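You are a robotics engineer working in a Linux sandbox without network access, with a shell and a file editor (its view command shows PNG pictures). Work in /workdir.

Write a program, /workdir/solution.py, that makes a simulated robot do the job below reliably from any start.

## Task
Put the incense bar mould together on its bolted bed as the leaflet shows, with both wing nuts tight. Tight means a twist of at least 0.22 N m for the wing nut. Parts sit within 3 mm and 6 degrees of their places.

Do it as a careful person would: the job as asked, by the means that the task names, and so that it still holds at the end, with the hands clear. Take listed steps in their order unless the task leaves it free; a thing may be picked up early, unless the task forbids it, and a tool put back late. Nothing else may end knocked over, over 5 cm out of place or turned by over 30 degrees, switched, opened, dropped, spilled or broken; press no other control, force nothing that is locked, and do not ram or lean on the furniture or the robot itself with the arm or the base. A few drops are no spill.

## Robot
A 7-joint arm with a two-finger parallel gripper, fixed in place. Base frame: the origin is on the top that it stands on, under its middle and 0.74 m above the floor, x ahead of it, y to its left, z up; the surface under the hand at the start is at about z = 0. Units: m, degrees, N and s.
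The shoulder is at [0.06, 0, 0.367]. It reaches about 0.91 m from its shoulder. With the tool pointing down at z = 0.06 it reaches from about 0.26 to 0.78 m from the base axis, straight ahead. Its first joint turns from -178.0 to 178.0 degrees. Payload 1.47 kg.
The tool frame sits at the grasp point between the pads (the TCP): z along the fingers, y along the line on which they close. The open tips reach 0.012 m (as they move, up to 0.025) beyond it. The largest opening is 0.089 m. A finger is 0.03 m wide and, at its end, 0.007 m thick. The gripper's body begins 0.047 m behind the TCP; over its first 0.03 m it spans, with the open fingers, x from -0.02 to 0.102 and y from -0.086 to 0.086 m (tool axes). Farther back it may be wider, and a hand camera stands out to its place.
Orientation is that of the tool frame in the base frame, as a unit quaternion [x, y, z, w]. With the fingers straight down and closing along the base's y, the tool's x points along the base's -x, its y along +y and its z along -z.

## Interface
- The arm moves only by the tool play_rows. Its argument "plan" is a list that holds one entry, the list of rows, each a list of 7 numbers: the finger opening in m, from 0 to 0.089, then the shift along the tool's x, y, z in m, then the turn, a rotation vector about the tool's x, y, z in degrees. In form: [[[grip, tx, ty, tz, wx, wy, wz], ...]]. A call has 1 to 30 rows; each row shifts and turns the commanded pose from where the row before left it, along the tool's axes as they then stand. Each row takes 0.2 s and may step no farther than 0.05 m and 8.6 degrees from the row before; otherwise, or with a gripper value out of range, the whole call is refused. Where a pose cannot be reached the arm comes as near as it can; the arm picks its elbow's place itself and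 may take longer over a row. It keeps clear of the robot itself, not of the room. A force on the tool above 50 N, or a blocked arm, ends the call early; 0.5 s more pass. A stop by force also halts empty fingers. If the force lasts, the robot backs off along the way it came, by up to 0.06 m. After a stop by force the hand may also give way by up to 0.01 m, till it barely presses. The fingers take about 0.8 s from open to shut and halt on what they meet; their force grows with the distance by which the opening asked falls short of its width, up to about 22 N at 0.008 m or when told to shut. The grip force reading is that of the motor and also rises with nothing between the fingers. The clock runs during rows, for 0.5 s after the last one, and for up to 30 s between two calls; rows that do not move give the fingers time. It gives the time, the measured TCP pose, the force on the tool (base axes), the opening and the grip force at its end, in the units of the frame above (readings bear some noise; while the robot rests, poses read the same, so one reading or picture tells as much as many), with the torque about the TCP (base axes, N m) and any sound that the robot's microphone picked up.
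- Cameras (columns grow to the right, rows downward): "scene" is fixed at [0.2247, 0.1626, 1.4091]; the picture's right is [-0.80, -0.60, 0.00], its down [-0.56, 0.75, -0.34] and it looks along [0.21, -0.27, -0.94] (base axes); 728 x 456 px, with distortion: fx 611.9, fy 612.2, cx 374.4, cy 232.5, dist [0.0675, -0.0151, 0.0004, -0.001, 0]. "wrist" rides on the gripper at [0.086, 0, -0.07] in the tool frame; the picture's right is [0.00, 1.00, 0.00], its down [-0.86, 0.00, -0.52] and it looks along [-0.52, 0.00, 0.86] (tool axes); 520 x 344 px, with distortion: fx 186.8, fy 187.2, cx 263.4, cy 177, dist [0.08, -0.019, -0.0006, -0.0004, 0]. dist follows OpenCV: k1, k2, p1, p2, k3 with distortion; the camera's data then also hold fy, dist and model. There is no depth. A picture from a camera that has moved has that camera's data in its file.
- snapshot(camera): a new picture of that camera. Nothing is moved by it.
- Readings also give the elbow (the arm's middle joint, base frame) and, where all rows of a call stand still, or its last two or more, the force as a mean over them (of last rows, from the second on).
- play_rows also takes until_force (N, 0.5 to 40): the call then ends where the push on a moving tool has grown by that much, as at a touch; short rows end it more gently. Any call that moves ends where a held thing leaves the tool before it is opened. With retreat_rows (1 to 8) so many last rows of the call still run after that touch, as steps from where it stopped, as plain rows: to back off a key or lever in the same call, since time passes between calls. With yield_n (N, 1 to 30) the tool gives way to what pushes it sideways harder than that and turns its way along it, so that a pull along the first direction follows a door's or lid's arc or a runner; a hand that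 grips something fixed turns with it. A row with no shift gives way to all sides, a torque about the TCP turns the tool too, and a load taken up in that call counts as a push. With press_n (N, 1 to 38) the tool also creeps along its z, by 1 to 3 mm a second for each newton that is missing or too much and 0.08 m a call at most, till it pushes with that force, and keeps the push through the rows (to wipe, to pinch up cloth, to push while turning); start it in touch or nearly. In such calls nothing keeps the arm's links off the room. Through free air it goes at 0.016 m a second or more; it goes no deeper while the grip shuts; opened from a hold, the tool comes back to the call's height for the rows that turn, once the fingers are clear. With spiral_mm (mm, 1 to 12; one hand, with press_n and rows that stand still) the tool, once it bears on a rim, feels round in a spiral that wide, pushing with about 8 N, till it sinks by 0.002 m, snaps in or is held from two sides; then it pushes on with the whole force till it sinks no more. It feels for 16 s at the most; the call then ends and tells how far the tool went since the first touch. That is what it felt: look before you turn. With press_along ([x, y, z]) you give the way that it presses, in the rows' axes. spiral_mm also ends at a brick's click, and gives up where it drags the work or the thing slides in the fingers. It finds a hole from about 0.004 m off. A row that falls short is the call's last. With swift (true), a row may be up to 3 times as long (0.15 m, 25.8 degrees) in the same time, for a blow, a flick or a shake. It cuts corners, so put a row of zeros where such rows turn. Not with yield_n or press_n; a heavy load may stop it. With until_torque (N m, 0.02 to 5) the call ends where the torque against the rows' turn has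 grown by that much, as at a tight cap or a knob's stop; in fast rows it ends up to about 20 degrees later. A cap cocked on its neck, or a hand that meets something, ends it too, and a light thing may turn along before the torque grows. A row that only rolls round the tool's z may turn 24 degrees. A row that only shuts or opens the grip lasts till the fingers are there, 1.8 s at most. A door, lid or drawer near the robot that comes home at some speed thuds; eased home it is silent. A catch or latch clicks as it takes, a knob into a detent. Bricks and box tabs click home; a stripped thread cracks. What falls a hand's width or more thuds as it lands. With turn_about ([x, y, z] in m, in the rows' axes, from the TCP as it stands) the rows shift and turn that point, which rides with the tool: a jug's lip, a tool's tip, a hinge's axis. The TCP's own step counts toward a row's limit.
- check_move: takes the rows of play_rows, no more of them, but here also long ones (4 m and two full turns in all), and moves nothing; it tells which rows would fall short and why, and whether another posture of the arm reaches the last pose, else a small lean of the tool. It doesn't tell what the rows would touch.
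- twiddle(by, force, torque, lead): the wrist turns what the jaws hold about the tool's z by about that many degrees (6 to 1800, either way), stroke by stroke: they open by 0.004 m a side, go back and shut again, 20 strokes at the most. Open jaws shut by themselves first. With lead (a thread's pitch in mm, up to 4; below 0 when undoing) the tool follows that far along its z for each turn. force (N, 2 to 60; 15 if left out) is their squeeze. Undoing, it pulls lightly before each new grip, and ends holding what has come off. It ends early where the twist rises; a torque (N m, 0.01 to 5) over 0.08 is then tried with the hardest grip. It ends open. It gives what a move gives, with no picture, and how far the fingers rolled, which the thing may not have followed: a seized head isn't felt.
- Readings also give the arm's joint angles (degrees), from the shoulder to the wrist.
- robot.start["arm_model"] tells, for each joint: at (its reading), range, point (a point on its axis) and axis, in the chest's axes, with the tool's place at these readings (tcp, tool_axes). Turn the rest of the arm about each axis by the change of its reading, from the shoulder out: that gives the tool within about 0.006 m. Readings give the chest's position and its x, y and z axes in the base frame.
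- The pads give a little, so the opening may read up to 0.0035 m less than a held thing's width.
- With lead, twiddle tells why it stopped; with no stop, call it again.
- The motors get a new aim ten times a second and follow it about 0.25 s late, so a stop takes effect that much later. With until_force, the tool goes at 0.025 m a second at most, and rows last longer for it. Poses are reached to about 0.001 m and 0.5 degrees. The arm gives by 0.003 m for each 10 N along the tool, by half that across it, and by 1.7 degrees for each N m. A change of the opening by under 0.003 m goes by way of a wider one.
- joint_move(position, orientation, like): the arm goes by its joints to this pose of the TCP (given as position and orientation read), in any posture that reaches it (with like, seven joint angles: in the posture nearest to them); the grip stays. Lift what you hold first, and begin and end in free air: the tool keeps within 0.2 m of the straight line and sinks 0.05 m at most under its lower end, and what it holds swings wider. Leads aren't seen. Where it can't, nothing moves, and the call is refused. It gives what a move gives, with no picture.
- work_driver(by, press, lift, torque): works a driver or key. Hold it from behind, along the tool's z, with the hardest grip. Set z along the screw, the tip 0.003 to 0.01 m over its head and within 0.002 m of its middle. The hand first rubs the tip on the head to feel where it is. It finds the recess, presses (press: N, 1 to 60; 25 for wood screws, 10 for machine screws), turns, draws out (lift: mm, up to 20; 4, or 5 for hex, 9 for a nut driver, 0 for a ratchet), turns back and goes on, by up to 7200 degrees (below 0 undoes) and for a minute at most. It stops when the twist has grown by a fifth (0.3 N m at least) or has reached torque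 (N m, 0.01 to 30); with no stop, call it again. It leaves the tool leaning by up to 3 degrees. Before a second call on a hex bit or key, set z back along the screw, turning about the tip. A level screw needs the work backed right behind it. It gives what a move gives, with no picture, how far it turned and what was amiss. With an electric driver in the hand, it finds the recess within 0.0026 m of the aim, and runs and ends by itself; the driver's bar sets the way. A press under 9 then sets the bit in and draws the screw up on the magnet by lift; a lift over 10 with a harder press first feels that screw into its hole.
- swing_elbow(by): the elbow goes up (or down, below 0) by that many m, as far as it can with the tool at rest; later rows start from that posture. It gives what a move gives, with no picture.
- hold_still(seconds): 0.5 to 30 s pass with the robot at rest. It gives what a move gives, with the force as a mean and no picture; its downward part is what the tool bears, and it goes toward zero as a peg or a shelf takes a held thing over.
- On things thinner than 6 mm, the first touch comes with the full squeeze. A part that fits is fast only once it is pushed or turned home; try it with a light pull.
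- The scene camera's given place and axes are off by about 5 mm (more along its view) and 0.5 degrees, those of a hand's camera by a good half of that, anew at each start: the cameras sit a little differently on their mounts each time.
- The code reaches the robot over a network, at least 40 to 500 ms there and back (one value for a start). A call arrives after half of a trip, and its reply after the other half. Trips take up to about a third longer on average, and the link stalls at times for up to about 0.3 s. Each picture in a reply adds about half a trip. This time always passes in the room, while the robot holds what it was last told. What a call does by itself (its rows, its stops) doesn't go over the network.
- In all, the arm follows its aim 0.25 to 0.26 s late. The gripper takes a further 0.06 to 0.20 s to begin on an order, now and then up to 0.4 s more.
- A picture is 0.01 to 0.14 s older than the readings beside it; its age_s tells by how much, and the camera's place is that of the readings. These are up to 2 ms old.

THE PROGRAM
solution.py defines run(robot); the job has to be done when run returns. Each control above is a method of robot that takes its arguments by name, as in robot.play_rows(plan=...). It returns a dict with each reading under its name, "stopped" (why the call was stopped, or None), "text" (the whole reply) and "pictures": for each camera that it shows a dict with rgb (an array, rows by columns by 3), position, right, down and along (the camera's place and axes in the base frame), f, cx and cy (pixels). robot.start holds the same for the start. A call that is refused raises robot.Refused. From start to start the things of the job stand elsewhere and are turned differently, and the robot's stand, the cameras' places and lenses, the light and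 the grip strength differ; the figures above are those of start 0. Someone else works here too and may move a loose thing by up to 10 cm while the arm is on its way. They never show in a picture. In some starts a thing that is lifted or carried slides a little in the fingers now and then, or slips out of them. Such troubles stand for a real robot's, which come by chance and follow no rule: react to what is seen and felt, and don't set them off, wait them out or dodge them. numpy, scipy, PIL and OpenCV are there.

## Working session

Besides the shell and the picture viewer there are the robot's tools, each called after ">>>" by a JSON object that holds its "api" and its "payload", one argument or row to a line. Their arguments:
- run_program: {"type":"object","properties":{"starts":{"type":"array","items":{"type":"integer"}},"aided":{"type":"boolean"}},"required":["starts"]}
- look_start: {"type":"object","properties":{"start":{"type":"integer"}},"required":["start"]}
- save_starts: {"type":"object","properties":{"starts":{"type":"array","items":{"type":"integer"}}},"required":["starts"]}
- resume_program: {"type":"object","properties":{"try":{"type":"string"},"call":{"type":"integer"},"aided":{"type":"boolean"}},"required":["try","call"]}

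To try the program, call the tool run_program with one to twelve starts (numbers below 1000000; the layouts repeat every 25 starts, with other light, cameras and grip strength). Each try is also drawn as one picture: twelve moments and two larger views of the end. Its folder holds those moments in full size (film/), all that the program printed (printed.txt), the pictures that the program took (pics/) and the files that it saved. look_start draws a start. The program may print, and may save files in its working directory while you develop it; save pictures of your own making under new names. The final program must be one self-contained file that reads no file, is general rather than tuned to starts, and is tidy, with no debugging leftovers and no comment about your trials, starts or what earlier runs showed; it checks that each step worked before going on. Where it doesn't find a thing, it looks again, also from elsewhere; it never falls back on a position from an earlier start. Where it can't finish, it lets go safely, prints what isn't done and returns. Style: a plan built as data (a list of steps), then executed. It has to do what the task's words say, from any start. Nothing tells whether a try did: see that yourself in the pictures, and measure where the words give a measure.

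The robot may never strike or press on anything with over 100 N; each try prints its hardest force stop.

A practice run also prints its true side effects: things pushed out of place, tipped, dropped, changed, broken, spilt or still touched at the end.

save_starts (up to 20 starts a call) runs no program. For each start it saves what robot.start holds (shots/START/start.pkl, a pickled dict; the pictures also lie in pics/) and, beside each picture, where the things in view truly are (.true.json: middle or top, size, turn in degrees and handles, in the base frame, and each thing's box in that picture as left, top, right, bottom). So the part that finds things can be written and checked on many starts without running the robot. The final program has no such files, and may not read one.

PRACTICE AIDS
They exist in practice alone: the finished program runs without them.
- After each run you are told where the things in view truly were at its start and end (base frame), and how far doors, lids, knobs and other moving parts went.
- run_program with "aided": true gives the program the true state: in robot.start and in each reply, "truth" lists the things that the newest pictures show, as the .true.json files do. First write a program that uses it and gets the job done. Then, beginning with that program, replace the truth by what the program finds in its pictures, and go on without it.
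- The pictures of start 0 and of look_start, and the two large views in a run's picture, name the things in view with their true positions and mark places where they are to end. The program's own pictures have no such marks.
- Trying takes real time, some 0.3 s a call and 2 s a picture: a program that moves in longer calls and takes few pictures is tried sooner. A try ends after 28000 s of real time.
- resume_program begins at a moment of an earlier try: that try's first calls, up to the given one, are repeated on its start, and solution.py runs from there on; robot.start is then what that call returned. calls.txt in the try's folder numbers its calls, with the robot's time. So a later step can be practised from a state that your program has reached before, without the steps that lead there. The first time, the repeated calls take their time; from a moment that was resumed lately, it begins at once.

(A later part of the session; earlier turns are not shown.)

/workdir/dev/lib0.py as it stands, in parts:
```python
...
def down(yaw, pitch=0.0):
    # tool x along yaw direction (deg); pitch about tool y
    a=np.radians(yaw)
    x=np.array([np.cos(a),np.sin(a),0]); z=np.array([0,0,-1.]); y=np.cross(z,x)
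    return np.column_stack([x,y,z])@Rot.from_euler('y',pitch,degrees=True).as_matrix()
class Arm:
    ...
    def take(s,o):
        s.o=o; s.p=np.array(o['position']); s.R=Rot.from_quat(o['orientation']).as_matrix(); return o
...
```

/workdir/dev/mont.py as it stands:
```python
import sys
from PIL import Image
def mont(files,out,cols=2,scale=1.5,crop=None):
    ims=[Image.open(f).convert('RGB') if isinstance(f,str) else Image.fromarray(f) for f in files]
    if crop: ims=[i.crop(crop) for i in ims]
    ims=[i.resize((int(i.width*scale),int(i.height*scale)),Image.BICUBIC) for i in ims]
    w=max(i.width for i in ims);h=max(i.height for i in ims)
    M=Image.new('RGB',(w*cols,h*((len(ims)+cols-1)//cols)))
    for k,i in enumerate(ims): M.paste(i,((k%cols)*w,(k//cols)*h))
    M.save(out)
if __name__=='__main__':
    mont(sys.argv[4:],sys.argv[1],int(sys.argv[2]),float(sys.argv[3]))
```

```bash
cd /workdir; cat > dev/kin.py <<'EOF'
import numpy as np
from scipy.spatial.transform import Rotation as Rot
JP=np.array([[.06,0,.367],[.06,0,.367],[.06,0,.66],[.1125,0,.66],[.035,0,1.0025],[.035,0,1.0025],[-.041,0,1.0995]])
JA=np.array([[0,0,1.],[0,1,0],[0,0,1],[0,1,0],[0,0,1],[0,1,0],[0,0,1]])
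TP=np.array([-.041,0,1.2493]); TR=np.diag([-1.,-1,1])
LO=np.array([-175,-116,-175,-3,-175,-95,-175.]);HI=np.array([175,118,175,181,175,178,175.])
def fk(q):
    R=np.eye(3);t=np.zeros(3);P=[];A=[]
    for i in range(7):
        P.append(R@JP[i]+t);A.append(R@JA[i])
        Q=Rot.from_rotvec(np.radians(q[i])*JA[i]).as_matrix()
        t=t+R@(JP[i]-Q@JP[i]);R=R@Q
    return R@TP+t,R@TR,np.array(P),np.array(A)
def ik(p,R,q0,rest=None,it=80):
    q=np.array(q0,float)
    for k in range(it):
        pp,RR,P,A=fk(q)
        e=np.r_[p-pp,0.3*Rot.from_matrix(R@RR.T).as_rotvec()]
        J=np.vstack([np.cross(A,pp-P).T,0.3*A.T])
        Ji=J.T@np.linalg.inv(J@J.T+1e-4*np.eye(6))
        dq=Ji@e
        if k<it-15:
            n=np.zeros(7);n[2]=-np.radians(q[2]);dq+=0.3*(n-Ji@J@n)
        dq*=min(1,0.3/max(1e-9,abs(dq).max()))
        q=np.clip(q+np.degrees(dq),LO+3,HI-3)
    return q,np.linalg.norm(e)
def seed(p,R):
    az=np.degrees(np.arctan2(p[1],p[0]-.06)); yaw=np.degrees(np.arctan2(R[1,0],R[0,0]))
    return [az,20,0,110,0,50,(az-yaw+180)%360-180]
EOF
cat > dev/e2.py <<'EOF'
class Arm2(Arm):
    def __init__(s,robot):
        super().__init__(robot); s.cp=s.p.copy(); s.cR=s.R.copy()
    def jm(s,p,R):
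        q,e=ik(np.array(p),R,seed(p,R))
        o=s.take(s.r.joint_move(position=list(map(float,p)),orientation=Rot.from_matrix(R).as_quat().tolist(),like=q.tolist()))
        s.cp=np.array(p,float);s.cR=R; s.rep('jm',o); print('   want',q.round(1),e); return o
    def rep(s,tag,o):
        pf,Rf,_,_=fk(o['joint angles'])
        print(tag,np.round(s.cp,4),'err',np.round((s.p-s.cp)*1000,2),'rot',np.round(np.degrees(Rot.from_matrix(s.cR.T@s.R).as_rotvec()),2),'fk',np.round((pf-s.p)*1000,1),'F',o['ft_force'],'w',o['width'],'J',o['joint angles'],o['stopped'],'t',o['time_s'])
    def go(s,p,R=None,grip=None,step=0.045,hold=0,**kw):
        p=np.array(p,float); R=s.cR if R is None else R
        if grip is not None: s.grip=grip
        rows=s.rows(p,R,step=step,p0=s.cp,R0=s.cR)+[[s.grip,0,0,0,0,0,0]]*hold
        for i in range(0,len(rows),30):
            o=s.take(s.r.play_rows(plan=[rows[i:i+30]],**kw))
        s.cp=p;s.cR=R; s.rep('go',o)
        return o
    def snap(s,cam='wrist'):
        o=s.r.snapshot(camera=cam); o['pose']=s.o; s.log.append(o)
        w=o['pictures'][cam]
        if cam=='wrist': print('   cam',np.round(s.R.T@(w['position']-s.p)*1000,2),np.round(s.R.T@w['right'],4),np.round(s.R.T@w['along'],4))
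        return o
def view(c,yaw,pitch,dist):
    # camera axis on c
    R=down(yaw,pitch); al=R@np.array([-.5165,0,.8563]); return np.array(c)-al*dist-R@np.array([.086,0,-.07]),R
def run(robot):
    A=Arm2(robot)
    A.jm([0.40,-0.22,0.28],down(-30)); A.snap()
    A.go(A.cp);A.snap();A.go(A.cp,hold=3);A.snap()
    c=[0.44,-0.225,0.02]
    for yaw,pitch,dist in [(-30,0,.28),(0,25,.26),(0,25,.2),(-45,20,.24),(-90,0,.3),(-90,20,.24),(-135,20,.25),(-175,25,.22),(-175,0,.26),(-90,10,.35),(0,10,.35),(45,15,.26),(90,10,.28),(90,-10,.3)]:
        p,R=view(c,yaw,pitch,dist)
        if yaw==0 and dist==.35: A.go(p,down(-45))
        A.go(p,R); A.go(p,R,hold=2); A.snap()
    # table touch
    A.go([0.55,0.05,0.2],down(0)); 
    for g in (0.089,0.07,0.05,0.03,0.015,0.0):
        A.go([0.55,0.05,0.045],grip=g,hold=5); A.snap()
        o=A.go([0.55,0.05,0.0],until_force=2); print(o['text'])
        A.cp=A.p.copy(); A.go(A.cp,hold=3)
    A.go([0.55,0.05,0.1],grip=0.089)
    for c,L in (([0.504,-0.043,0.02],[(0,20,.13),(-90,20,.13),(90,20,.13)]),([0.416,-0.102,0.01],[(90,0,.14),(60,-20,.16)])):
        for yaw,pitch,dist in L:
            p,R=view(c,yaw,pitch,dist); A.go(A.cp+[0,0,.12]);A.go(p+[0,0,.12],R); A.go(p,R,hold=2); A.snap()
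    A.go(A.cp+[0,0,.15]); A.go([0.6,-0.25,0.2],down(0))
    for yaw,pitch,dist in [(0,20,.17),(-80,0,.17),(70,0,.17)]:
        p,R=view([0.68,-0.29,0.04],yaw,pitch,dist); A.go(p,R,hold=2); A.snap()
    pickle.dump(A.log,open('log.pkl','wb'))
EOF
cat dev/lib0.py dev/kin.py dev/e2.py > solution.py
```

```text
(no output)
```

>>> {"api": "run_program", "payload": {
  "starts": [2],
  "aided": true
}}

```text
start 2: the program ran to its end; ended at 126 s after 103 calls; force stops 0; side effects: none; picture: runs/005_start2/film.png
truly, at the start (base frame, m): mould liner middle [0.292, -0.383, 0.017], turned -178.0 degrees; end comb middle [0.504, -0.043, 0.015], turned 74.0 degrees; end comb middle [0.406, -0.02, 0.015], turned -123.0 degrees; mould wall middle [0.694, -0.155, 0.023], turned 175.0 degrees; mould wall middle [0.692, -0.186, 0.023], turned 175.0 degrees; mould wall middle [0.689, -0.217, 0.023], turned 175.0 degrees; mould wall middle [0.687, -0.248, 0.023], turned 175.0 degrees; rammer middle [0.684, -0.286, 0.032], turned 175.0 degrees; rammer middle [0.68, -0.326, 0.032], turned 175.0 degrees; rammer middle [0.677, -0.366, 0.032], turned 175.0 degrees; press bar middle [0.182, -0.381, 0.006], turned -2.0 degrees; wing nut middle [0.416, -0.102, 0.011], turned -149.0 degrees; wing nut middle [0.267, -0.31, 0.011], turned 58.0 degrees; mould leaflet middle [0.435, -0.534, 0.133], turned 180.0 degrees; long divider middle [-0.06, -0.248, 0.023], turned -180.0 degrees
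truly, at the end (base frame, m): mould liner middle [0.292, -0.383, 0.017], turned -178.0 degrees; end comb middle [0.504, -0.043, 0.015], turned 74.0 degrees; end comb middle [0.406, -0.02, 0.015], turned -123.0 degrees; mould wall middle [0.694, -0.155, 0.023], turned 175.0 degrees; mould wall middle [0.692, -0.186, 0.023], turned 175.0 degrees; mould wall middle [0.689, -0.217, 0.023], turned 175.0 degrees; mould wall middle [0.687, -0.248, 0.023], turned 175.0 degrees; rammer middle [0.684, -0.286, 0.032], turned 175.0 degrees; rammer middle [0.68, -0.326, 0.032], turned 175.0 degrees; rammer middle [0.677, -0.366, 0.032], turned 175.0 degrees; press bar middle [0.182, -0.381, 0.006], turned -2.0 degrees; wing nut middle [0.485, -0.106, 0.011], turned -151.0 degrees; wing nut middle [0.267, -0.31, 0.011], turned 58.0 degrees; parts rack middle [0.686, -0.26, 0.009], turned 175.0 degrees; rose incense pack middle [0.882, -0.35, 0.008], turned 179.0 degrees; copal incense pack middle [0.948, -0.35, 0.008], turned -180.0 degrees
 1.e+00 -5.e-04] [-5.173e-01  6.000e-04  8.557e-01]
go [ 0.504  -0.0748  0.1724] err [0.8  1.55 1.02] rot [-0.22 -0.3   0.29] fk [-0.3  0.1 -0.3] F [0.6, -0.4, 1.0] w 0.0882 J [-13.9, 14.4, -2.9, 126.6, 26.9, 48.1, -126.1] None t 104.8
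go [ 0.416  -0.1157  0.1799] err [-0.1   1.19  1.02] rot [ 0.16 -0.    0.16] fk [-0.2  0.   0.2] F [0.3, 0.4, 0.8] w 0.0882 J [-11.3, -3.1, -6.6, 147.7, -0.6, 35.5, -107.3] None t 106.1
go [ 0.416  -0.1157  0.0599] err [-3.4   0.69  0.82] rot [ 0.16 -0.    0.16] fk [0.5 0.1 0.1] F [-0.6, 0.3, 0.5] w 0.0882 J [-13.2, 19.5, -3.7, 148.2, 5.6, 12.5, -112.0] None t 107.6
   cam [ 86.5   -0.94 -69.7 ] [ 0.0025  1.     -0.0013] [-0.5176  0.0023  0.8556]
go [ 0.416  -0.1157  0.1799] err [-1.8   1.69  0.62] rot [0.   0.   0.16] fk [ 0.1 -0.1 -0.1] F [0.0, -1.1, 0.1] w 0.0882 J [-11.1, -3.3, -6.8, 148.1, -0.7, 35.2, -107.2] None t 108.9
go [ 0.4259 -0.0849  0.1941] err [-0.08  0.99 -0.22] rot [ 0.18 -0.11  0.02] fk [-0.1 -0.4  0.2] F [-0.1, 0.9, 0.2] w 0.0882 J [-6.7, 1.4, 2.5, 139.1, -23.4, 51.2, -47.3] None t 110.5
go [ 0.4259 -0.0849  0.0741] err [-1.18  0.99  2.28] rot [ 0.18 -0.11  0.02] fk [-0.2 -0.1 -0.1] F [0.2, 0.4, 0.5] w 0.0882 J [-2.9, 20.3, -3.5, 139.5, -32.4, 33.1, -36.9] None t 112.1
   cam [ 85.83  -0.7  -69.77] [ 3.e-04  1.e+00 -7.e-04] [-5.172e-01  7.000e-04  8.559e-01]
go [ 0.4259 -0.0849  0.2241] err [-0.08 -0.81  0.78] rot [ 0.12 -0.02  0.03] fk [ 0.2 -0.4 -0.1] F [-0.2, 1.0, -0.6] w 0.0882 J [-3.7, -2.5, -0.4, 137.7, -21.7, 55.9, -50.0] None t 113.6
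go [ 0.6  -0.25  0.2 ] err [ 0.6 -0.3  1.6] rot [ 0.11 -0.11  0.34] fk [ 0.1 -0.2  0. ] F [0.4, 0.3, 0.0] w 0.0882 J [-17.7, 32.0, -8.7, 94.5, 5.8, 54.1, -28.2] None t 115.7
go [ 0.6558 -0.29    0.1116] err [0.45 1.4  1.67] rot [ 0.09 -0.19  0.13] fk [ 0.1  0.5 -0.1] F [0.7, 0.2, 0.3] w 0.0882 J [-28.9, 43.8, 2.4, 96.8, 19.3, 22.9, -44.0] None t 117.3
   cam [ 85.04  -0.11 -70.24] [ 0.0012  1.     -0.0012] [-0.516   0.0017  0.8566]
go [ 0.6803 -0.2918  0.1156] err [-1.51  0.28 -1.27] rot [-0.09  0.07  0.18] fk [-0.  -0.4 -0. ] F [-0.5, -0.5, 0.2] w 0.0882 J [-11.5, 60.9, -23.9, 63.0, 23.8, 60.6, 44.3] None t 120.6
   cam [ 86.15   0.69 -69.69] [9.0e-04 1.0e+00 1.4e-03] [-5.162e-01 -7.000e-04  8.564e-01]
go [ 0.6806 -0.2883  0.1156] err [-0.32  0.6  -0.77] rot [-0.03 -0.16  0.36] fk [ 0.1  0.7 -0.7] F [0.0, -0.5, 0.2] w 0.0882 J [-26.9, 58.1, 3.6, 64.1, -3.9, 57.9, -92.6] None t 125.6
   cam [ 86.29  -0.6  -69.64] [ 4.0e-04  1.0e+00 -1.2e-03] [-0.5183  0.0012  0.8551]
```

```bash
cd /workdir/runs/005_start2; grep -v -E "^(time_s|ft_|orientation|joint|elbow|chest|finger|width)" printed.txt | cut -c1-200 | sed 's/fk \[[^]]*\]//' | head -110
```

```text
jm [ 0.4  -0.22  0.28] err [-0.4  0.  -0.3] rot [-0.25 -0.05  0.02]  F [-0.6, 0.0, 0.1] w 0.0889 J [-36.4, -9.0, 3.5, 134.8, 0.5, 54.2, -3.3] None t 3.2
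   want [-32.9  -9.   -0.  134.9  -0.   54.1  -2.9] 5.346455815805616e-16
   cam [ 85.57   0.61 -69.87] [7.0e-04 1.0e+00 1.6e-03] [-0.5165 -0.001   0.8563]
go [ 0.4  -0.22  0.28] err [-0.5  0.  -0.4] rot [-0.14 -0.08  0.13]  F [0.2, -0.1, -0.3] w 0.0889 J [-36.5, -9.0, 3.5, 134.9, 0.5, 54.2, -3.2] None t 4.0
   cam [ 85.54   0.3  -69.92] [0.0011 1.     0.    ] [-5.156e-01  5.000e-04  8.567e-01]
go [ 0.4  -0.22  0.28] err [-0.4 -0.1 -0.3] rot [-0.11  0.03  0.13]  F [-0.4, 0.5, -0.4] w 0.0889 J [-36.5, -9.0, 3.5, 134.9, 0.5, 54.2, -3.2] None t 5.5
   cam [ 85.59   0.32 -69.66] [ 1.1e-03  1.0e+00 -5.0e-04] [-0.5173  0.0009  0.8558]
go [ 0.4908 -0.2543  0.1898] err [0.33 0.11 0.24] rot [-0.09 -0.33  0.13]  F [0.1, 0.1, 0.3] w 0.0889 J [-30.9, 16.6, 0.4, 120.0, -0.4, 43.7, -0.1] None t 6.8
go [ 0.4908 -0.2543  0.1898] err [0.03 0.41 0.44] rot [-0.11  0.03  0.13]  F [-0.2, 0.1, -0.2] w 0.0889 J [-30.9, 16.4, 0.4, 120.4, -0.4, 43.3, -0.1] None t 8.0
   cam [ 85.55   0.45 -69.45] [ 1.2e-03  1.0e+00 -1.0e-04] [-5.170e-01  5.000e-04  8.559e-01]
go [ 0.4193 -0.225   0.1787] err [ 0.04 -0.2  -1.55] rot [-0.09  0.29 -0.14]  F [-0.2, -0.9, 0.1] w 0.0889 J [-42.1, 0.8, 11.4, 149.8, 59.9, 14.3, -87.4] None t 9.7
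go [ 0.4193 -0.225   0.1787] err [ 0.14  0.9  -1.45] rot [-0.11  0.07 -0.02]  F [0.0, 0.2, 0.7] w 0.0889 J [-41.9, 0.7, 11.4, 150.0, 59.3, 14.3, -86.7] None t 10.8
   cam [ 8.550e+01  7.000e-02 -6.996e+01] [0.0014 1.     0.0013] [-5.161e-01 -3.000e-04  8.565e-01]
go [ 0.4129 -0.225   0.1191] err [-1.08  0.2  -0.88] rot [0.   0.18 0.  ]  F [0.1, 0.2, -0.4] w 0.0889 J [-43.2, 12.8, 13.9, 145.1, 86.8, 9.3, -115.2] None t 11.9
go [ 0.4129 -0.225   0.1191] err [-1.28  0.3  -1.08] rot [0.   0.07 0.  ]  F [0.0, 0.1, 0.3] w 0.0889 J [-43.1, 12.8, 13.9, 145.1, 86.7, 9.2, -115.0] None t 13.3
   cam [ 85.28  -0.3  -69.96] [ 1.9e-03  1.0e+00 -5.0e-04] [-0.5162  0.0015  0.8564]
go [ 0.4325 -0.2175  0.1603] err [-0.65  0.55  0.08] rot [ 0.13 -0.11  0.03]  F [-0.1, 0.8, 0.2] w 0.0889 J [35.6, 10.2, -59.6, 152.4, 18.3, 4.1, 4.9] None t 15.2
go [ 0.4325 -0.2175  0.1603] err [-0.55  0.45 -0.02] rot [ 0.13 -0.11  0.03]  F [-0.1, 0.2, 0.0] w 0.0889 J [35.4, 10.2, -59.4, 152.5, 18.4, 4.0, 4.7] None t 16.4
   cam [ 85.75   0.57 -70.11] [1.6e-03 1.0e+00 5.0e-04] [-5.156e-01  3.000e-04  8.568e-01]
go [ 0.44   -0.294   0.2069] err [1.6  0.05 0.51] rot [0.16 0.   0.  ]  F [0.2, -0.3, 0.7] w 0.0889 J [22.5, 24.6, -63.5, 122.5, 29.3, 49.7, 31.4] None t 18.5
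go [ 0.44   -0.294   0.2069] err [1.2  0.05 0.41] rot [ 0.08  0.08 -0.08]  F [0.6, 1.1, -0.5] w 0.0889 J [22.6, 24.6, -63.6, 122.7, 29.2, 49.6, 31.3] None t 19.7
   cam [ 86.6    0.82 -69.78] [1.8e-03 1.0e+00 7.0e-04] [-5.164e-01  3.000e-04  8.564e-01]
go [ 0.44   -0.2143  0.1603] err [ 1.7  -1.18 -0.02] rot [-0.08  0.12 -0.01]  F [0.0, -0.5, -0.3] w 0.0889 J [53.5, 32.1, -72.2, 141.5, 27.1, 24.6, 51.3] None t 21.3
go [ 0.44   -0.2143  0.1603] err [ 2.   -1.28  0.08] rot [-0.08  0.12 -0.01]  F [0.1, 0.5, 0.2] w 0.0889 J [53.4, 32.1, -72.2, 141.5, 27.0, 24.7, 51.2] None t 22.5
   cam [ 86.17   0.92 -69.49] [1.0e-04 1.0e+00 1.5e-03] [-0.5173 -0.0011  0.8558]
go [ 0.4462 -0.2188  0.1701] err [ 0.11 -0.29 -0.34] rot [ 0.08 -0.13  0.27]  F [0.1, 0.1, 0.3] w 0.0889 J [48.1, 46.8, -74.3, 125.3, 33.4, 53.0, 88.6] None t 24.4
go [ 0.4462 -0.2188  0.1701] err [ 0.21 -0.19 -0.24] rot [ 0.1  -0.12  0.12]  F [-0.3, 0.1, -0.1] w 0.0889 J [48.1, 46.7, -74.3, 125.3, 33.4, 53.0, 88.4] None t 25.5
   cam [ 86.96   0.26 -69.58] [7.e-04 1.e+00 4.e-04] [-5.171e-01  2.000e-04  8.559e-01]
go [ 0.4649 -0.2228  0.139 ] err [0.7  0.12 0.93] rot [-0.04 -0.02 -0.06]  F [-0.3, 0.8, 0.5] w 0.0889 J [31.4, 59.1, -67.9, 104.8, 39.1, 75.8, 122.6] None t 27.4
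go [ 0.4649 -0.2228  0.139 ] err [0.5  0.22 1.03] rot [-0.01 -0.02 -0.17]  F [0.1, -0.3, 0.8] w 0.0889 J [31.4, 59.0, -67.9, 104.9, 39.0, 75.7, 122.4] None t 28.6
   cam [ 86.85   0.09 -69.2 ] [6.000e-04 9.999e-01 1.800e-03] [-0.5179 -0.0011  0.8554]
go [ 0.3919 -0.2292  0.1726] err [ 0.11 -0.09 -0.44] rot [ 0.01 -0.34 -0.04]  F [1.0, 0.4, -0.1] w 0.0889 J [50.2, 39.3, -85.4, 138.2, 53.2, 52.3, 101.9] None t 30.1
go [ 0.3919 -0.2292  0.1726] err [ 0.41 -0.39 -0.44] rot [ 0.   -0.11 -0.04]  F [-0.2, 0.8, 0.3] w 0.0889 J [50.0, 39.5, -85.3, 138.0, 53.1, 52.5, 102.0] None t 31.2
   cam [ 87.08   0.26 -69.67] [1.6e-03 1.0e+00 9.0e-04] [-5.170e-01  1.000e-04  8.559e-01]
go [ 0.44   -0.2784  0.2627] err [ 0.1  -0.15 -0.27] rot [-0.    0.23  0.  ]  F [-0.2, -0.2, 0.1] w 0.0889 J [51.8, 24.5, -89.0, 127.9, 22.3, 47.4, 39.6] None t 34.1
go [ 0.44   -0.2784  0.2627] err [ 0.1  -0.15 -0.27] rot [ 0.01  0.22 -0.08]  F [-0.2, -0.5, 0.1] w 0.0889 J [51.8, 24.5, -89.0, 127.9, 22.3, 47.4, 39.6] None t 35.3
   cam [ 86.14   1.01 -69.72] [4.e-04 1.e+00 2.e-03] [-0.5171 -0.0014  0.8559]
go [ 0.4934 -0.225   0.2627] err [-0.55 -1.1  -0.37] rot [-0.11  0.04  0.03]  F [-0.3, 0.1, -0.3] w 0.0889 J [34.6, 17.8, -66.3, 118.2, 19.6, 56.1, 3.1] None t 37.2
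go [ 0.4934 -0.225   0.2627] err [ 0.55 -0.4   0.23] rot [-0.1  -0.24 -0.12]  F [0.4, -0.4, 0.1] w 0.0889 J [31.1, 5.2, -60.7, 127.5, 13.9, 42.1, -39.0] None t 39.0
go [ 0.4934 -0.225   0.2627] err [ 0.15 -0.7   0.13] rot [-0.12 -0.24  0.1 ]  F [0.6, 0.0, -0.1] w 0.0889 J [31.1, 5.2, -60.8, 127.6, 13.8, 42.0, -38.8] None t 40.2
   cam [ 85.07   0.2  -69.89] [ 8.e-04  1.e+00 -0.e+00] [-5.145e-01  5.000e-04  8.574e-01]
go [ 0.445  -0.22    0.1799] err [-0.35 -1.05 -0.04] rot [ 0.13 -0.01  0.06]  F [-0.3, 0.3, 0.2] w 0.0889 J [15.8, 13.1, -51.1, 133.9, 39.0, 42.0, -109.6] None t 42.1
go [ 0.445  -0.22    0.1799] err [-0.35 -1.15 -0.14] rot [ 0.19 -0.13 -0.04]  F [0.2, 0.4, -0.1] w 0.0889 J [15.8, 13.1, -51.0, 133.9, 38.9, 42.0, -109.6] None t 43.3
   cam [ 85.81  -0.38 -69.91] [-4.0000e-04  1.0001e+00 -8.0000e-04] [-5.163e-01  6.000e-04  8.565e-01]
go [ 0.44   -0.1967  0.1974] err [ 0.9  -1.15  0.84] rot [ 0.01 -0.1  -0.08]  F [0.0, 0.1, -0.3] w 0.0889 J [15.1, 10.4, -46.8, 130.3, 21.0, 49.9, -136.3] None t 45.1
go [ 0.44   -0.1967  0.1974] err [ 0.6  -1.25  0.54] rot [ 0.07 -0.02  0.09]  F [0.5, 0.5, 0.3] w 0.0889 J [15.1, 10.4, -46.8, 130.3, 21.1, 49.9, -136.2] None t 46.3
   cam [ 86.46  -0.92 -69.57] [ 1.3e-03  1.0e+00 -7.0e-04] [-0.5188  0.0012  0.8549]
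go [ 0.44   -0.1246  0.1921] err [ 0.1  -0.46 -0.68] rot [ 0.18 -0.22  0.23]  F [-0.8, -0.1, -0.1] w 0.0889 J [28.7, -1.5, -43.5, 144.0, -18.7, 36.0, -89.6] None t 47.6
go [ 0.44   -0.1246  0.1921] err [ 0.   -0.96 -0.78] rot [ 0.25 -0.14  0.06]  F [0.2, -1.6, 0.8] w 0.0889 J [28.7, -1.4, -43.6, 143.9, -18.4, 36.1, -90.0] None t 48.8
   cam [ 86.26  -0.89 -69.77] [ 1.0e-04  1.0e+00 -2.9e-03] [-0.5162  0.0025  0.8564]
go [0.55 0.05 0.2 ] err [ 0.  -0.6  0.2] rot [-0.23 -0.23  0.34]  F [-0.4, 0.1, -0.2] w 0.0889 J [42.9, 18.0, -38.7, 121.1, 15.4, 45.9, -4.9] None t 52.1
go [0.55  0.05  0.045] err [-0.2 -1.3 -0.9] rot [-0.23 -0.23  0.23]  F [0.0, 0.5, 0.7] w 0.0889 J [32.2, 39.1, -24.6, 120.0, 33.8, 27.9, -17.7] None t 54.5
   cam [ 8.532e+01 -6.000e-02 -6.984e+01] [4.e-04 1.e+00 4.e-04] [-5.158e-01 -2.000e-04  8.568e-01]
go [0.55 0.05 0.  ] err [-0.2 -1.6 12.4] rot [-0.11 -0.23  0.23]  F [-0.5, -0.6, 0.9] w 0.0889 J [29.3, 43.7, -21.0, 118.2, 36.1, 24.6, -19.6] stopped in row 1: the force on the too
position: [0.5498, 0.0484, 0.0124]
stopped in row 1: the force on the tool changed by as much as was asked; the commanded pose now lies on the row's line, as far along as the tool got
go [0.5498 0.0484 0.0124] err [0.  0.1 0. ] rot [-0.11 -0.23  0.23]  F [-0.1, -0.1, -0.2] w 0.0889 J [29.3, 43.7, -21.0, 118.2, 36.1, 24.7, -19.5] None t 58.2
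go [0.55  0.05  0.045] err [1.4 0.9 0.4] rot [-0.11 -0.23  0.23]  F [1.0, -0.1, -0.8] w 0.0698 J [32.0, 38.9, -24.2, 119.8, 33.0, 28.0, -17.0] None t 60.0
   cam [ 84.92  -0.2  -69.84] [ 7.e-04  1.e+00 -1.e-03] [-0.5154  0.0012  0.857 ]
go [0.55 0.05 0.  ] err [ 0.5  1.9 18.8] rot [-0.11 -0.23  0.34]  F [-0.8, -0.3, 0.6] w 0.0698 J [29.7, 42.7, -21.2, 118.4, 35.0, 25.2, -18.4] stopped in row 1: the force on the too
position: [0.5505, 0.0519, 0.0188]
stopped in row 1: the force on the tool changed by as much as was asked; the commanded pose now lies on the row's line, as far along as the tool got
go [0.5505 0.0519 0.0188] err [0.1 0.2 0. ] rot [-0.11 -0.23  0.34]  F [-0.6, 0.5, 0.4] w 0.0698 J [29.8, 42.7, -21.2, 118.4, 35.0, 25.2, -18.3] None t 63.5
go [0.55  0.05  0.045] err [0.4 0.4 0.9] rot [-0.11 -0.23  0.34]  F [0.6, -0.4, 0.0] w 0.05 J [31.5, 38.6, -23.8, 120.1, 32.6, 27.8, -16.7] None t 65.2
   cam [ 85.42   0.13 -69.84] [ 2.3e-03  1.0e+00 -6.0e-04] [-0.5152  0.0017  0.8571]
go [0.55 0.05 0.  ] err [ 0.6 -0.4 23. ] rot [-0.11 -0.23  0.23]  F [-0.2, 0.5, 0.3] w 0.05 J [29.4, 41.9, -21.3, 118.8, 34.2, 25.4, -18.1] stopped in row 1: the force on the tool c
position: [0.5506, 0.0496, 0.023]
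stopped in row 1: the force on the tool changed by as much as was asked; the commanded pose now lies on the row's line, as far along as the tool got
go [0.5506 0.0496 0.023 ] err [-0.2 -0.1  0. ] rot [-0.11 -0.11  0.34]  F [-0.1, 0.5, 0.6] w 0.05 J [29.5, 41.9, -21.3, 118.8, 34.2, 25.4, -18.1] None t 68.6
go [0.55  0.05  0.045] err [-1.6 -0.6 -0.7] rot [-0.11 -0.23  0.34]  F [0.6, 0.4, -0.3] w 0.03 J [31.0, 38.5, -23.3, 120.5, 32.4, 27.2, -16.7] None t 70.4
   cam [ 8.532e+01 -7.000e-02 -6.984e+01] [ 2.2e-03  1.0e+00 -3.0e-04] [-0.515   0.0013  0.8573]
go [0.55 0.05 0.  ] err [-0.6 -1.4 25. ] rot [-0.11 -0.11  0.34]  F [-0.8, -1.0, 1.1] w 0.03 J [29.2, 41.4, -21.1, 119.2, 33.7, 25.3, -17.9] stopped in row 1: the force on the tool cha
position: [0.5494, 0.0486, 0.025]
stopped in row 1: the force on the tool changed by as much as was asked; the commanded pose now lies on the row's line, as far along as the tool got
go [0.5494 0.0486 0.025 ] err [0.  0.1 0. ] rot [-0.11 -0.11  0.34]  F [0.4, -0.1, 0.0] w 0.03 J [29.2, 41.4, -21.1, 119.3, 33.7, 25.3, -17.8] None t 73.6
go [0.55  0.05  0.045] err [-0.3  0.4 -0.5] rot [-0.11 -0.11  0.34]  F [0.1, 0.7, 0.0] w 0.0147 J [30.7, 38.5, -23.0, 120.2, 31.9, 27.3, -16.3] None t 75.4
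   cam [ 8.566e+01  2.000e-02 -6.977e+01] [ 2.1e-03  1.0e+00 -4.0e-04] [-0.5163  0.0013  0.8564]
go [0.55 0.05 0.  ] err [-1.1  0.3 25.4] rot [-0.11 -0.11  0.34]  F [0.0, -1.0, 1.3] w 0.0147 J [29.1, 41.2, -20.8, 119.4, 33.3, 25.2, -17.4] stopped in row 1: the force on the tool
position: [0.5489, 0.0503, 0.0254]
stopped in row 1: the force on the tool changed by as much as was asked; the commanded pose now lies on the row's line, as far along as the tool got
go [0.5489 0.0503 0.0254] err [ 0.2 -0.1  0.8] rot [-0.11 -0.11  0.34]  F [0.4, 0.1, -0.2] w 0.0147 J [29.2, 41.1, -20.9, 119.4, 33.2, 25.3, -17.3] None t 78.6
go [0.55  0.05  0.045] err [ 1.  -0.1  0.2] rot [-0.11 -0.11  0.34]  F [0.1, -0.2, -0.4] w 0.0003 J [30.4, 38.5, -22.8, 120.0, 31.4, 27.4, -16.0] None t 80.4
   cam [ 85.26  -0.17 -69.57] [1.7e-03 1.0e+00 1.0e-04] [-5.161e-01  8.000e-04  8.565e-01]
go [0.55 0.05 0.  ] err [ 1.   0.4 24.4] rot [-0.11 -0.11  0.34]  F [-0.3, 0.4, 1.2] w 0.0003 J [28.7, 41.5, -20.5, 118.9, 32.9, 25.2, -17.1] stopped in row 1: the force on the tool ch
position: [0.551, 0.0504, 0.0244]
stopped in row 1: the force on the tool changed by as much as was asked; the commanded pose now lies on the row's line, as far along as the tool got
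go [0.551  0.0504 0.0244] err [ 0.  -0.1  0. ] rot [-0.11 -0.11  0.34]  F [-0.2, -0.2, 1.1] w 0.0003 J [28.7, 41.5, -20.5, 118.9, 32.9, 25.2, -17.1] None t 83.7
go [0.55 0.05 0.1 ] err [-0.5 -0.3 -2.1] rot [-0.34 -0.11  0.  ]  F [0.8, 0.6, 0.3] w 0.0882 J [34.0, 30.6, -27.5, 122.4, 25.4, 32.6, -11.9] None t 84.9
go [0.55 0.05 0.22] err [ 0.8 -0.1 -1.8] rot [-0.23  0.11  0.11]  F [-0.1, -0.1, 0.3] w 0.0882 J [39.9, 15.0, -35.4, 120.5, 11.5, 47.7, -2.4] None t 86.1
go [ 0.4722 -0.043   0.1724] err [0.95 0.7  2.42] rot [ 0.11 -0.3   0.02]  F [-0.1, -0.6, -0.1] w 0.0882 J [37.1, -1.2, -42.0, 156.1, 10.7, 5.2, -15.5] None t 87.3
go [ 0.4722 -0.043   0.0524] err [ 2.75 -0.8   0.12] rot [ 0.  -0.3  0. ]  F [0.4, 0.9, -0.3] w 0.0882 J [23.7, 29.9, -19.6, 135.5, 117.7, 7.7, -108.4] None t 89.3
   cam [ 85.33   0.   -70.14] [ 1.e-04  1.e+00 -1.e-03] [-0.5165  0.001   0.8563]
go [ 0.4722 -0.043   0.1724] err [ 0.05 -1.8   0.52] rot [-0.27  0.04  0.19]  F [-0.1, 0.8, 0.7] w 0.0882 J [37.7, -0.8, -42.7, 156.4, 11.4, 4.3, -16.0] None t 90.9
go [ 0.504  -0.0112  0.1724] err [-0.2   1.65 -0.58] rot [ 0.07 -0.05  0.09]  F [-0.1, 0.3, 0.9] w 0.0882 J [41.7, 14.2, -35.9, 132.1, -18.3, 40.0, 110.9] None t 93.9
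go [ 0.504  -0.0112  0.0524] err [ 0.5   0.95 -0.68] rot [-0.23  0.11 -0.12]  F [-0.1, -0.3, 0.4] w 0.0882 J [36.7, 35.0, -30.0, 130.8, -7.9, 22.3, 108.2] None t 95.5
   cam [ 86.31   1.16 -69.67] [-5.0e-04  1.0e+00  1.2e-03] [-0.5173 -0.0014  0.8558]
go [ 0.504  -0.0112  0.1724] err [-1.3  -0.05  0.12] rot [-0.13  0.04 -0.19]  F [0.1, 0.1, 0.1] w 0.0882 J [45.1, 14.6, -39.6, 132.3, -16.7, 39.8, 109.2] None t 96.7
go [ 0.504  -0.0748  0.1724] err [-0.2   1.05 -0.58] rot [-0.01 -0.13  0.08]  F [-0.2, 0.5, 0.2] w 0.0882 J [-12.9, 14.6, -4.0, 126.5, 27.3, 48.2, -126.8] None t 101.9
go [ 0.504  -0.0748  0.0524] err [-0.7   0.65 -0.38] rot [-0.04 -0.13  0.24]  F [0.9, 0.1, -0.2] w 0.0882 J [-15.6, 32.0, 0.5, 124.9, 35.7, 33.7, -136.6] None t 103.5
   cam [ 86.3   -0.71 -69.61] [ 4.e-04  1.e+00 -5.e-04] [-5.173e-01  6.000e-04  8.557e-01]
go [ 0.504  -0.0748  0.1724] err [0.8  1.55 1.02] rot [-0.22 -0.3   0.29]  F [0.6, -0.4, 1.0] w 0.0882 J [-13.9, 14.4, -2.9, 126.6, 26.9, 48.1, -126.1] None t 104.8
go [ 0.416  -0.1157  0.1799] err [-0.1   1.19  1.02] rot [ 0.16 -0.    0.16]  F [0.3, 0.4, 0.8] w 0.0882 J [-11.3, -3.1, -6.6, 147.7, -0.6, 35.5, -107.3] None t 106.1
go [ 0.416  -0.1157  0.0599] err [-3.4   0.69  0.82] rot [ 0.16 -0.    0.16]  F [-0.6, 0.3, 0.5] w 0.0882 J [-13.2, 19.5, -3.7, 148.2, 5.6, 12.5, -112.0] None t 107.6
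   cam [ 86.5   -0.94 -69.7 ] [ 0.0025  1.     -0.0013] [-0.5176  0.0023  0.8556]
go [ 0.416  -0.1157  0.1799] err [-1.8   1.69  0.62] rot [0.   0.   0.16]  F [0.0, -1.1, 0.1] w 0.0882 J [-11.1, -3.3, -6.8, 148.1, -0.7, 35.2, -107.2] None t 108.9
go [ 0.4259 -0.0849  0.1941] err [-0.08  0.99 -0.22] rot [ 0.18 -0.11  0.02]  F [-0.1, 0.9, 0.2] w 0.0882 J [-6.7, 1.4, 2.5, 139.1, -23.4, 51.2, -47.3] None t 110.5
go [ 0.4259 -0.0849  0.0741] err [-1.18  0.99  2.28] rot [ 0.18 -0.11  0.02]  F [0.2, 0.4, 0.5] w 0.0882 J [-2.9, 20.3, -3.5, 139.5, -32.4, 33.1, -36.9] None t 112.1
   cam [ 85.83  -0.7  -69.77] [ 3.e-04  1.e+00 -7.e-04] [-5.172e-01  7.000e-04  8.559e-01]
go [ 0.4259 -0.0849  0.2241] err [-0.08 -0.81  0.78] rot [ 0.12 -0.02  0.03]  F [-0.2, 1.0, -0.6] w 0.0882 J [-3.7, -2.5, -0.4, 137.7, -21.7, 55.9, -50.0] None t 113.6
go [ 0.6  -0.25  0.2 ] err [ 0.6 -0.3  1.6] rot [ 0.11 -0.11  0.34]  F [0.4, 0.3, 0.0] w 0.0882 J [-17.7, 32.0, -8.7, 94.5, 5.8, 54.1, -28.2] None t 115.7
```

```bash
cd /workdir; cat > dev/t2.py <<'EOF'
import pickle,sys,numpy as np
sys.path.insert(0,'dev')
from mont import mont
L=pickle.load(open('runs/005_start2/log.pkl','rb'))
print(len(L))
g=lambda i:(255*(L[i]['pictures']['wrist']['rgb']/255.)**0.7).astype(np.uint8)
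mont([g(i) for i in (5,8,23,24,25,26)],'/tmp/a.png',2,1.6)
EOF
python3 dev/t2.py
```

```text
31
```

View /tmp/a.png

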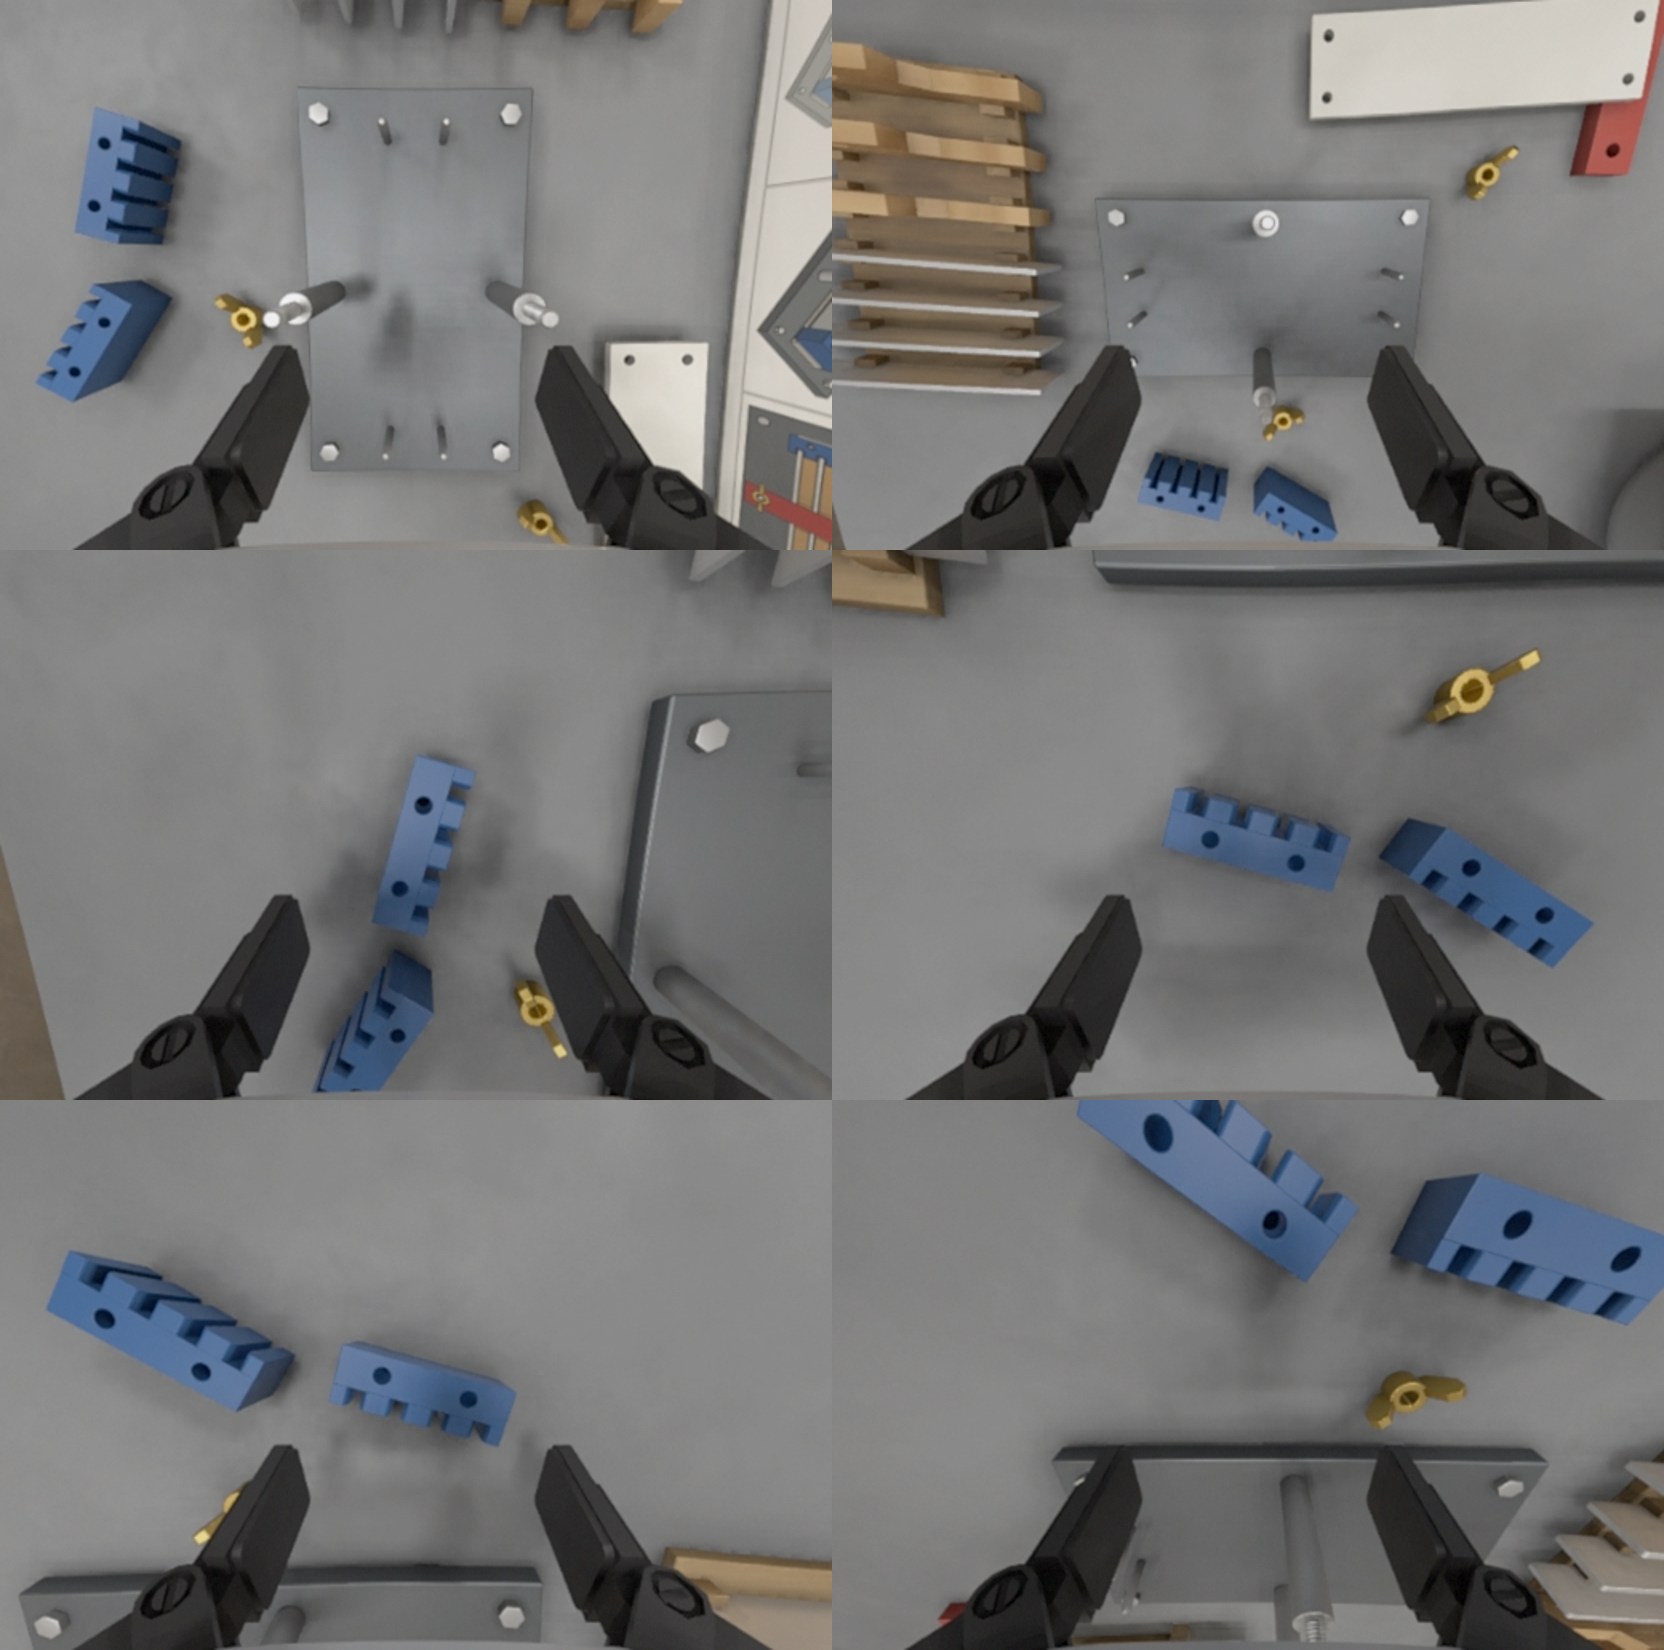

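```bash
cd /workdir; cat > dev/cam0.py <<'EOF'
import numpy as np,cv2,pickle
from scipy.spatial.transform import Rotation as Rot
from scipy.optimize import least_squares
from scipy import ndimage as ndi
np.set_printoptions(precision=4,suppress=True,linewidth=160)
class Cam:
    def __init__(s,pic,corr=None):
        s.pic=pic; s.rgb=pic['rgb']; s.p0=np.array(pic['position'],float)
        M=np.column_stack([pic['right'],pic['down'],pic['along']]); u,_,v=np.linalg.svd(M); s.R0=u@v
        s.f=np.array([pic['f'],pic['fy']]); s.c=np.array([pic['cx'],pic['cy']]); s.d=np.array(pic['dist']); s.set(corr)
    def set(s,corr):
        if corr is None: corr=np.zeros(6)
        s.p=s.p0+s.R0@corr[:3]; s.R=s.R0@Rot.from_rotvec(corr[3:6]).as_matrix(); return s
    def proj(s,P):
        q=(np.asarray(P,float)-s.p)@s.R; x=q[...,0]/q[...,2]; y=q[...,1]/q[...,2]; r=x*x+y*y; k1,k2,p1,p2,k3=s.d
        g=1+k1*r+k2*r*r+k3*r**3
        return np.stack([x*g+2*p1*x*y+p2*(r+2*x*x),y*g+p1*(r+2*y*y)+2*p2*x*y],-1)*s.f+s.c
    def ray(s,uv):
        K=np.array([[s.f[0],0,s.c[0]],[0,s.f[1],s.c[1]],[0,0,1]])
        n=cv2.undistortPointsIter(np.array(uv,float).reshape(-1,1,2),K,s.d,None,None,(3,50,1e-9)).reshape(-1,2)
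        return np.c_[n,np.ones(len(n))]@s.R.T
    def onz(s,uv,z):
        d=s.ray(uv); return s.p+d*((z-s.p[2])/d[:,2])[:,None]
def tri(cs,uvs):
    A=np.zeros((3,3));b=np.zeros(3)
    for c,uv in zip(cs,uvs):
        d=c.ray(uv)[0];d/=np.linalg.norm(d);M=np.eye(3)-np.outer(d,d);A+=M;b+=M@c.p
    return np.linalg.solve(A,b)
EOF
cat > dev/t3.py <<'EOF'
import sys; sys.path.insert(0,'dev')
from cam0 import *
L=pickle.load(open('runs/005_start2/log.pkl','rb'))
C=[Cam(l['pictures']['wrist']) for l in L]
a=lambda x,y:((x+.5)/1.6-.5,(y+.5)/1.6-.5); b=lambda x,y:a(x-832,y)
P={}
for n,u,v in [('boltA',a(511,113),b(1116,217)),('boltB',a(501,452),b(1409,217)),('pin1',a(446,121),b(1126,277)),('pin2',a(381,121),b(1129,324)),('pin3',a(443,457),b(1401,277)),('pin4',a(386,457),b(1396,324)),('stud',a(550,319),b(1268,223)),('collar',a(529,309),b(1266,223)),('c1',a(533,87),b(1096,199)),('c2',a(520,471),b(1431,199))]:
    P[n]=tri([C[5],C[8]],[u,v]); print(n,P[n]*1000)
print(C[5].onz([a(318,113),a(511,113),a(330,452),a(501,452)],P['boltA'][2])*1000)
print(C[5].onz([a(298,87),a(533,87),a(311,470),a(520,471)],P['c1'][2])*1000)
print(C[5].onz([a(271,319),a(550,319)],P['stud'][2])*1000)
EOF
python3 dev/t3.py
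```

```text
boltA [ 541.2449 -277.4752   26.3644]
boltB [ 328.022  -277.2962   28.0036]
pin1 [ 527.3456 -237.2445   51.1561]
pin2 [ 527.96   -203.4122   50.1473]
pin3 [ 340.8535 -237.2611   51.5128]
pin4 [ 342.0335 -204.4152   53.0974]
stud [ 433.9716 -273.4484  104.3215]
collar [ 433.8472 -273.482    82.5114]
c1 [ 555.4576 -290.0555   24.2432]
c2 [ 314.3439 -289.874    27.3229]
[[ 539.7473 -163.442    26.3644]
 [ 540.1927 -277.3045   26.3644]
 [ 326.751  -163.9987   26.3644]
 [ 326.6036 -277.6192   26.3644]]
[[ 554.2616 -152.0279   24.2432]
 [ 554.7934 -289.96     24.2432]
 [ 313.1581 -150.6204   24.2432]
 [ 312.2626 -291.0452   24.2432]]
[[ 433.7335 -167.6476  104.3215]
 [ 433.7897 -273.3767  104.3215]]
```

```bash
cd /workdir; cat > dev/t4.py <<'EOF'
import sys; sys.path.insert(0,'dev')
from cam0 import *
from mont import mont
L=pickle.load(open('runs/005_start2/log.pkl','rb'))[:17]
C=[Cam(l['pictures']['wrist']) for l in L]
ims=[]
X=np.array([[540,-163.5,26],[540,-277,26],[327,-164,26],[327,-277,26],[527.5,-237,51],[527.5,-203.5,51],[341,-237,51],[341,-203.5,51],[433.8,-273.4,104],[433.8,-167.6,104]])/1000
for i in (0,3,7,9,10,12,13,15,16):
    im=cv2.resize((255*(C[i].rgb/255.)**.7).astype(np.uint8),None,fx=2,fy=2,interpolation=cv2.INTER_CUBIC)
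    for u in C[i].proj(X): cv2.circle(im,tuple(np.round((u*2+.5)).astype(int)),2,(255,0,0),-1)
    ims.append(im[:560,220:820])
mont(ims,'/tmp/a.png',3,.9)
EOF
python3 dev/t4.py
```

```text
(no output)
```

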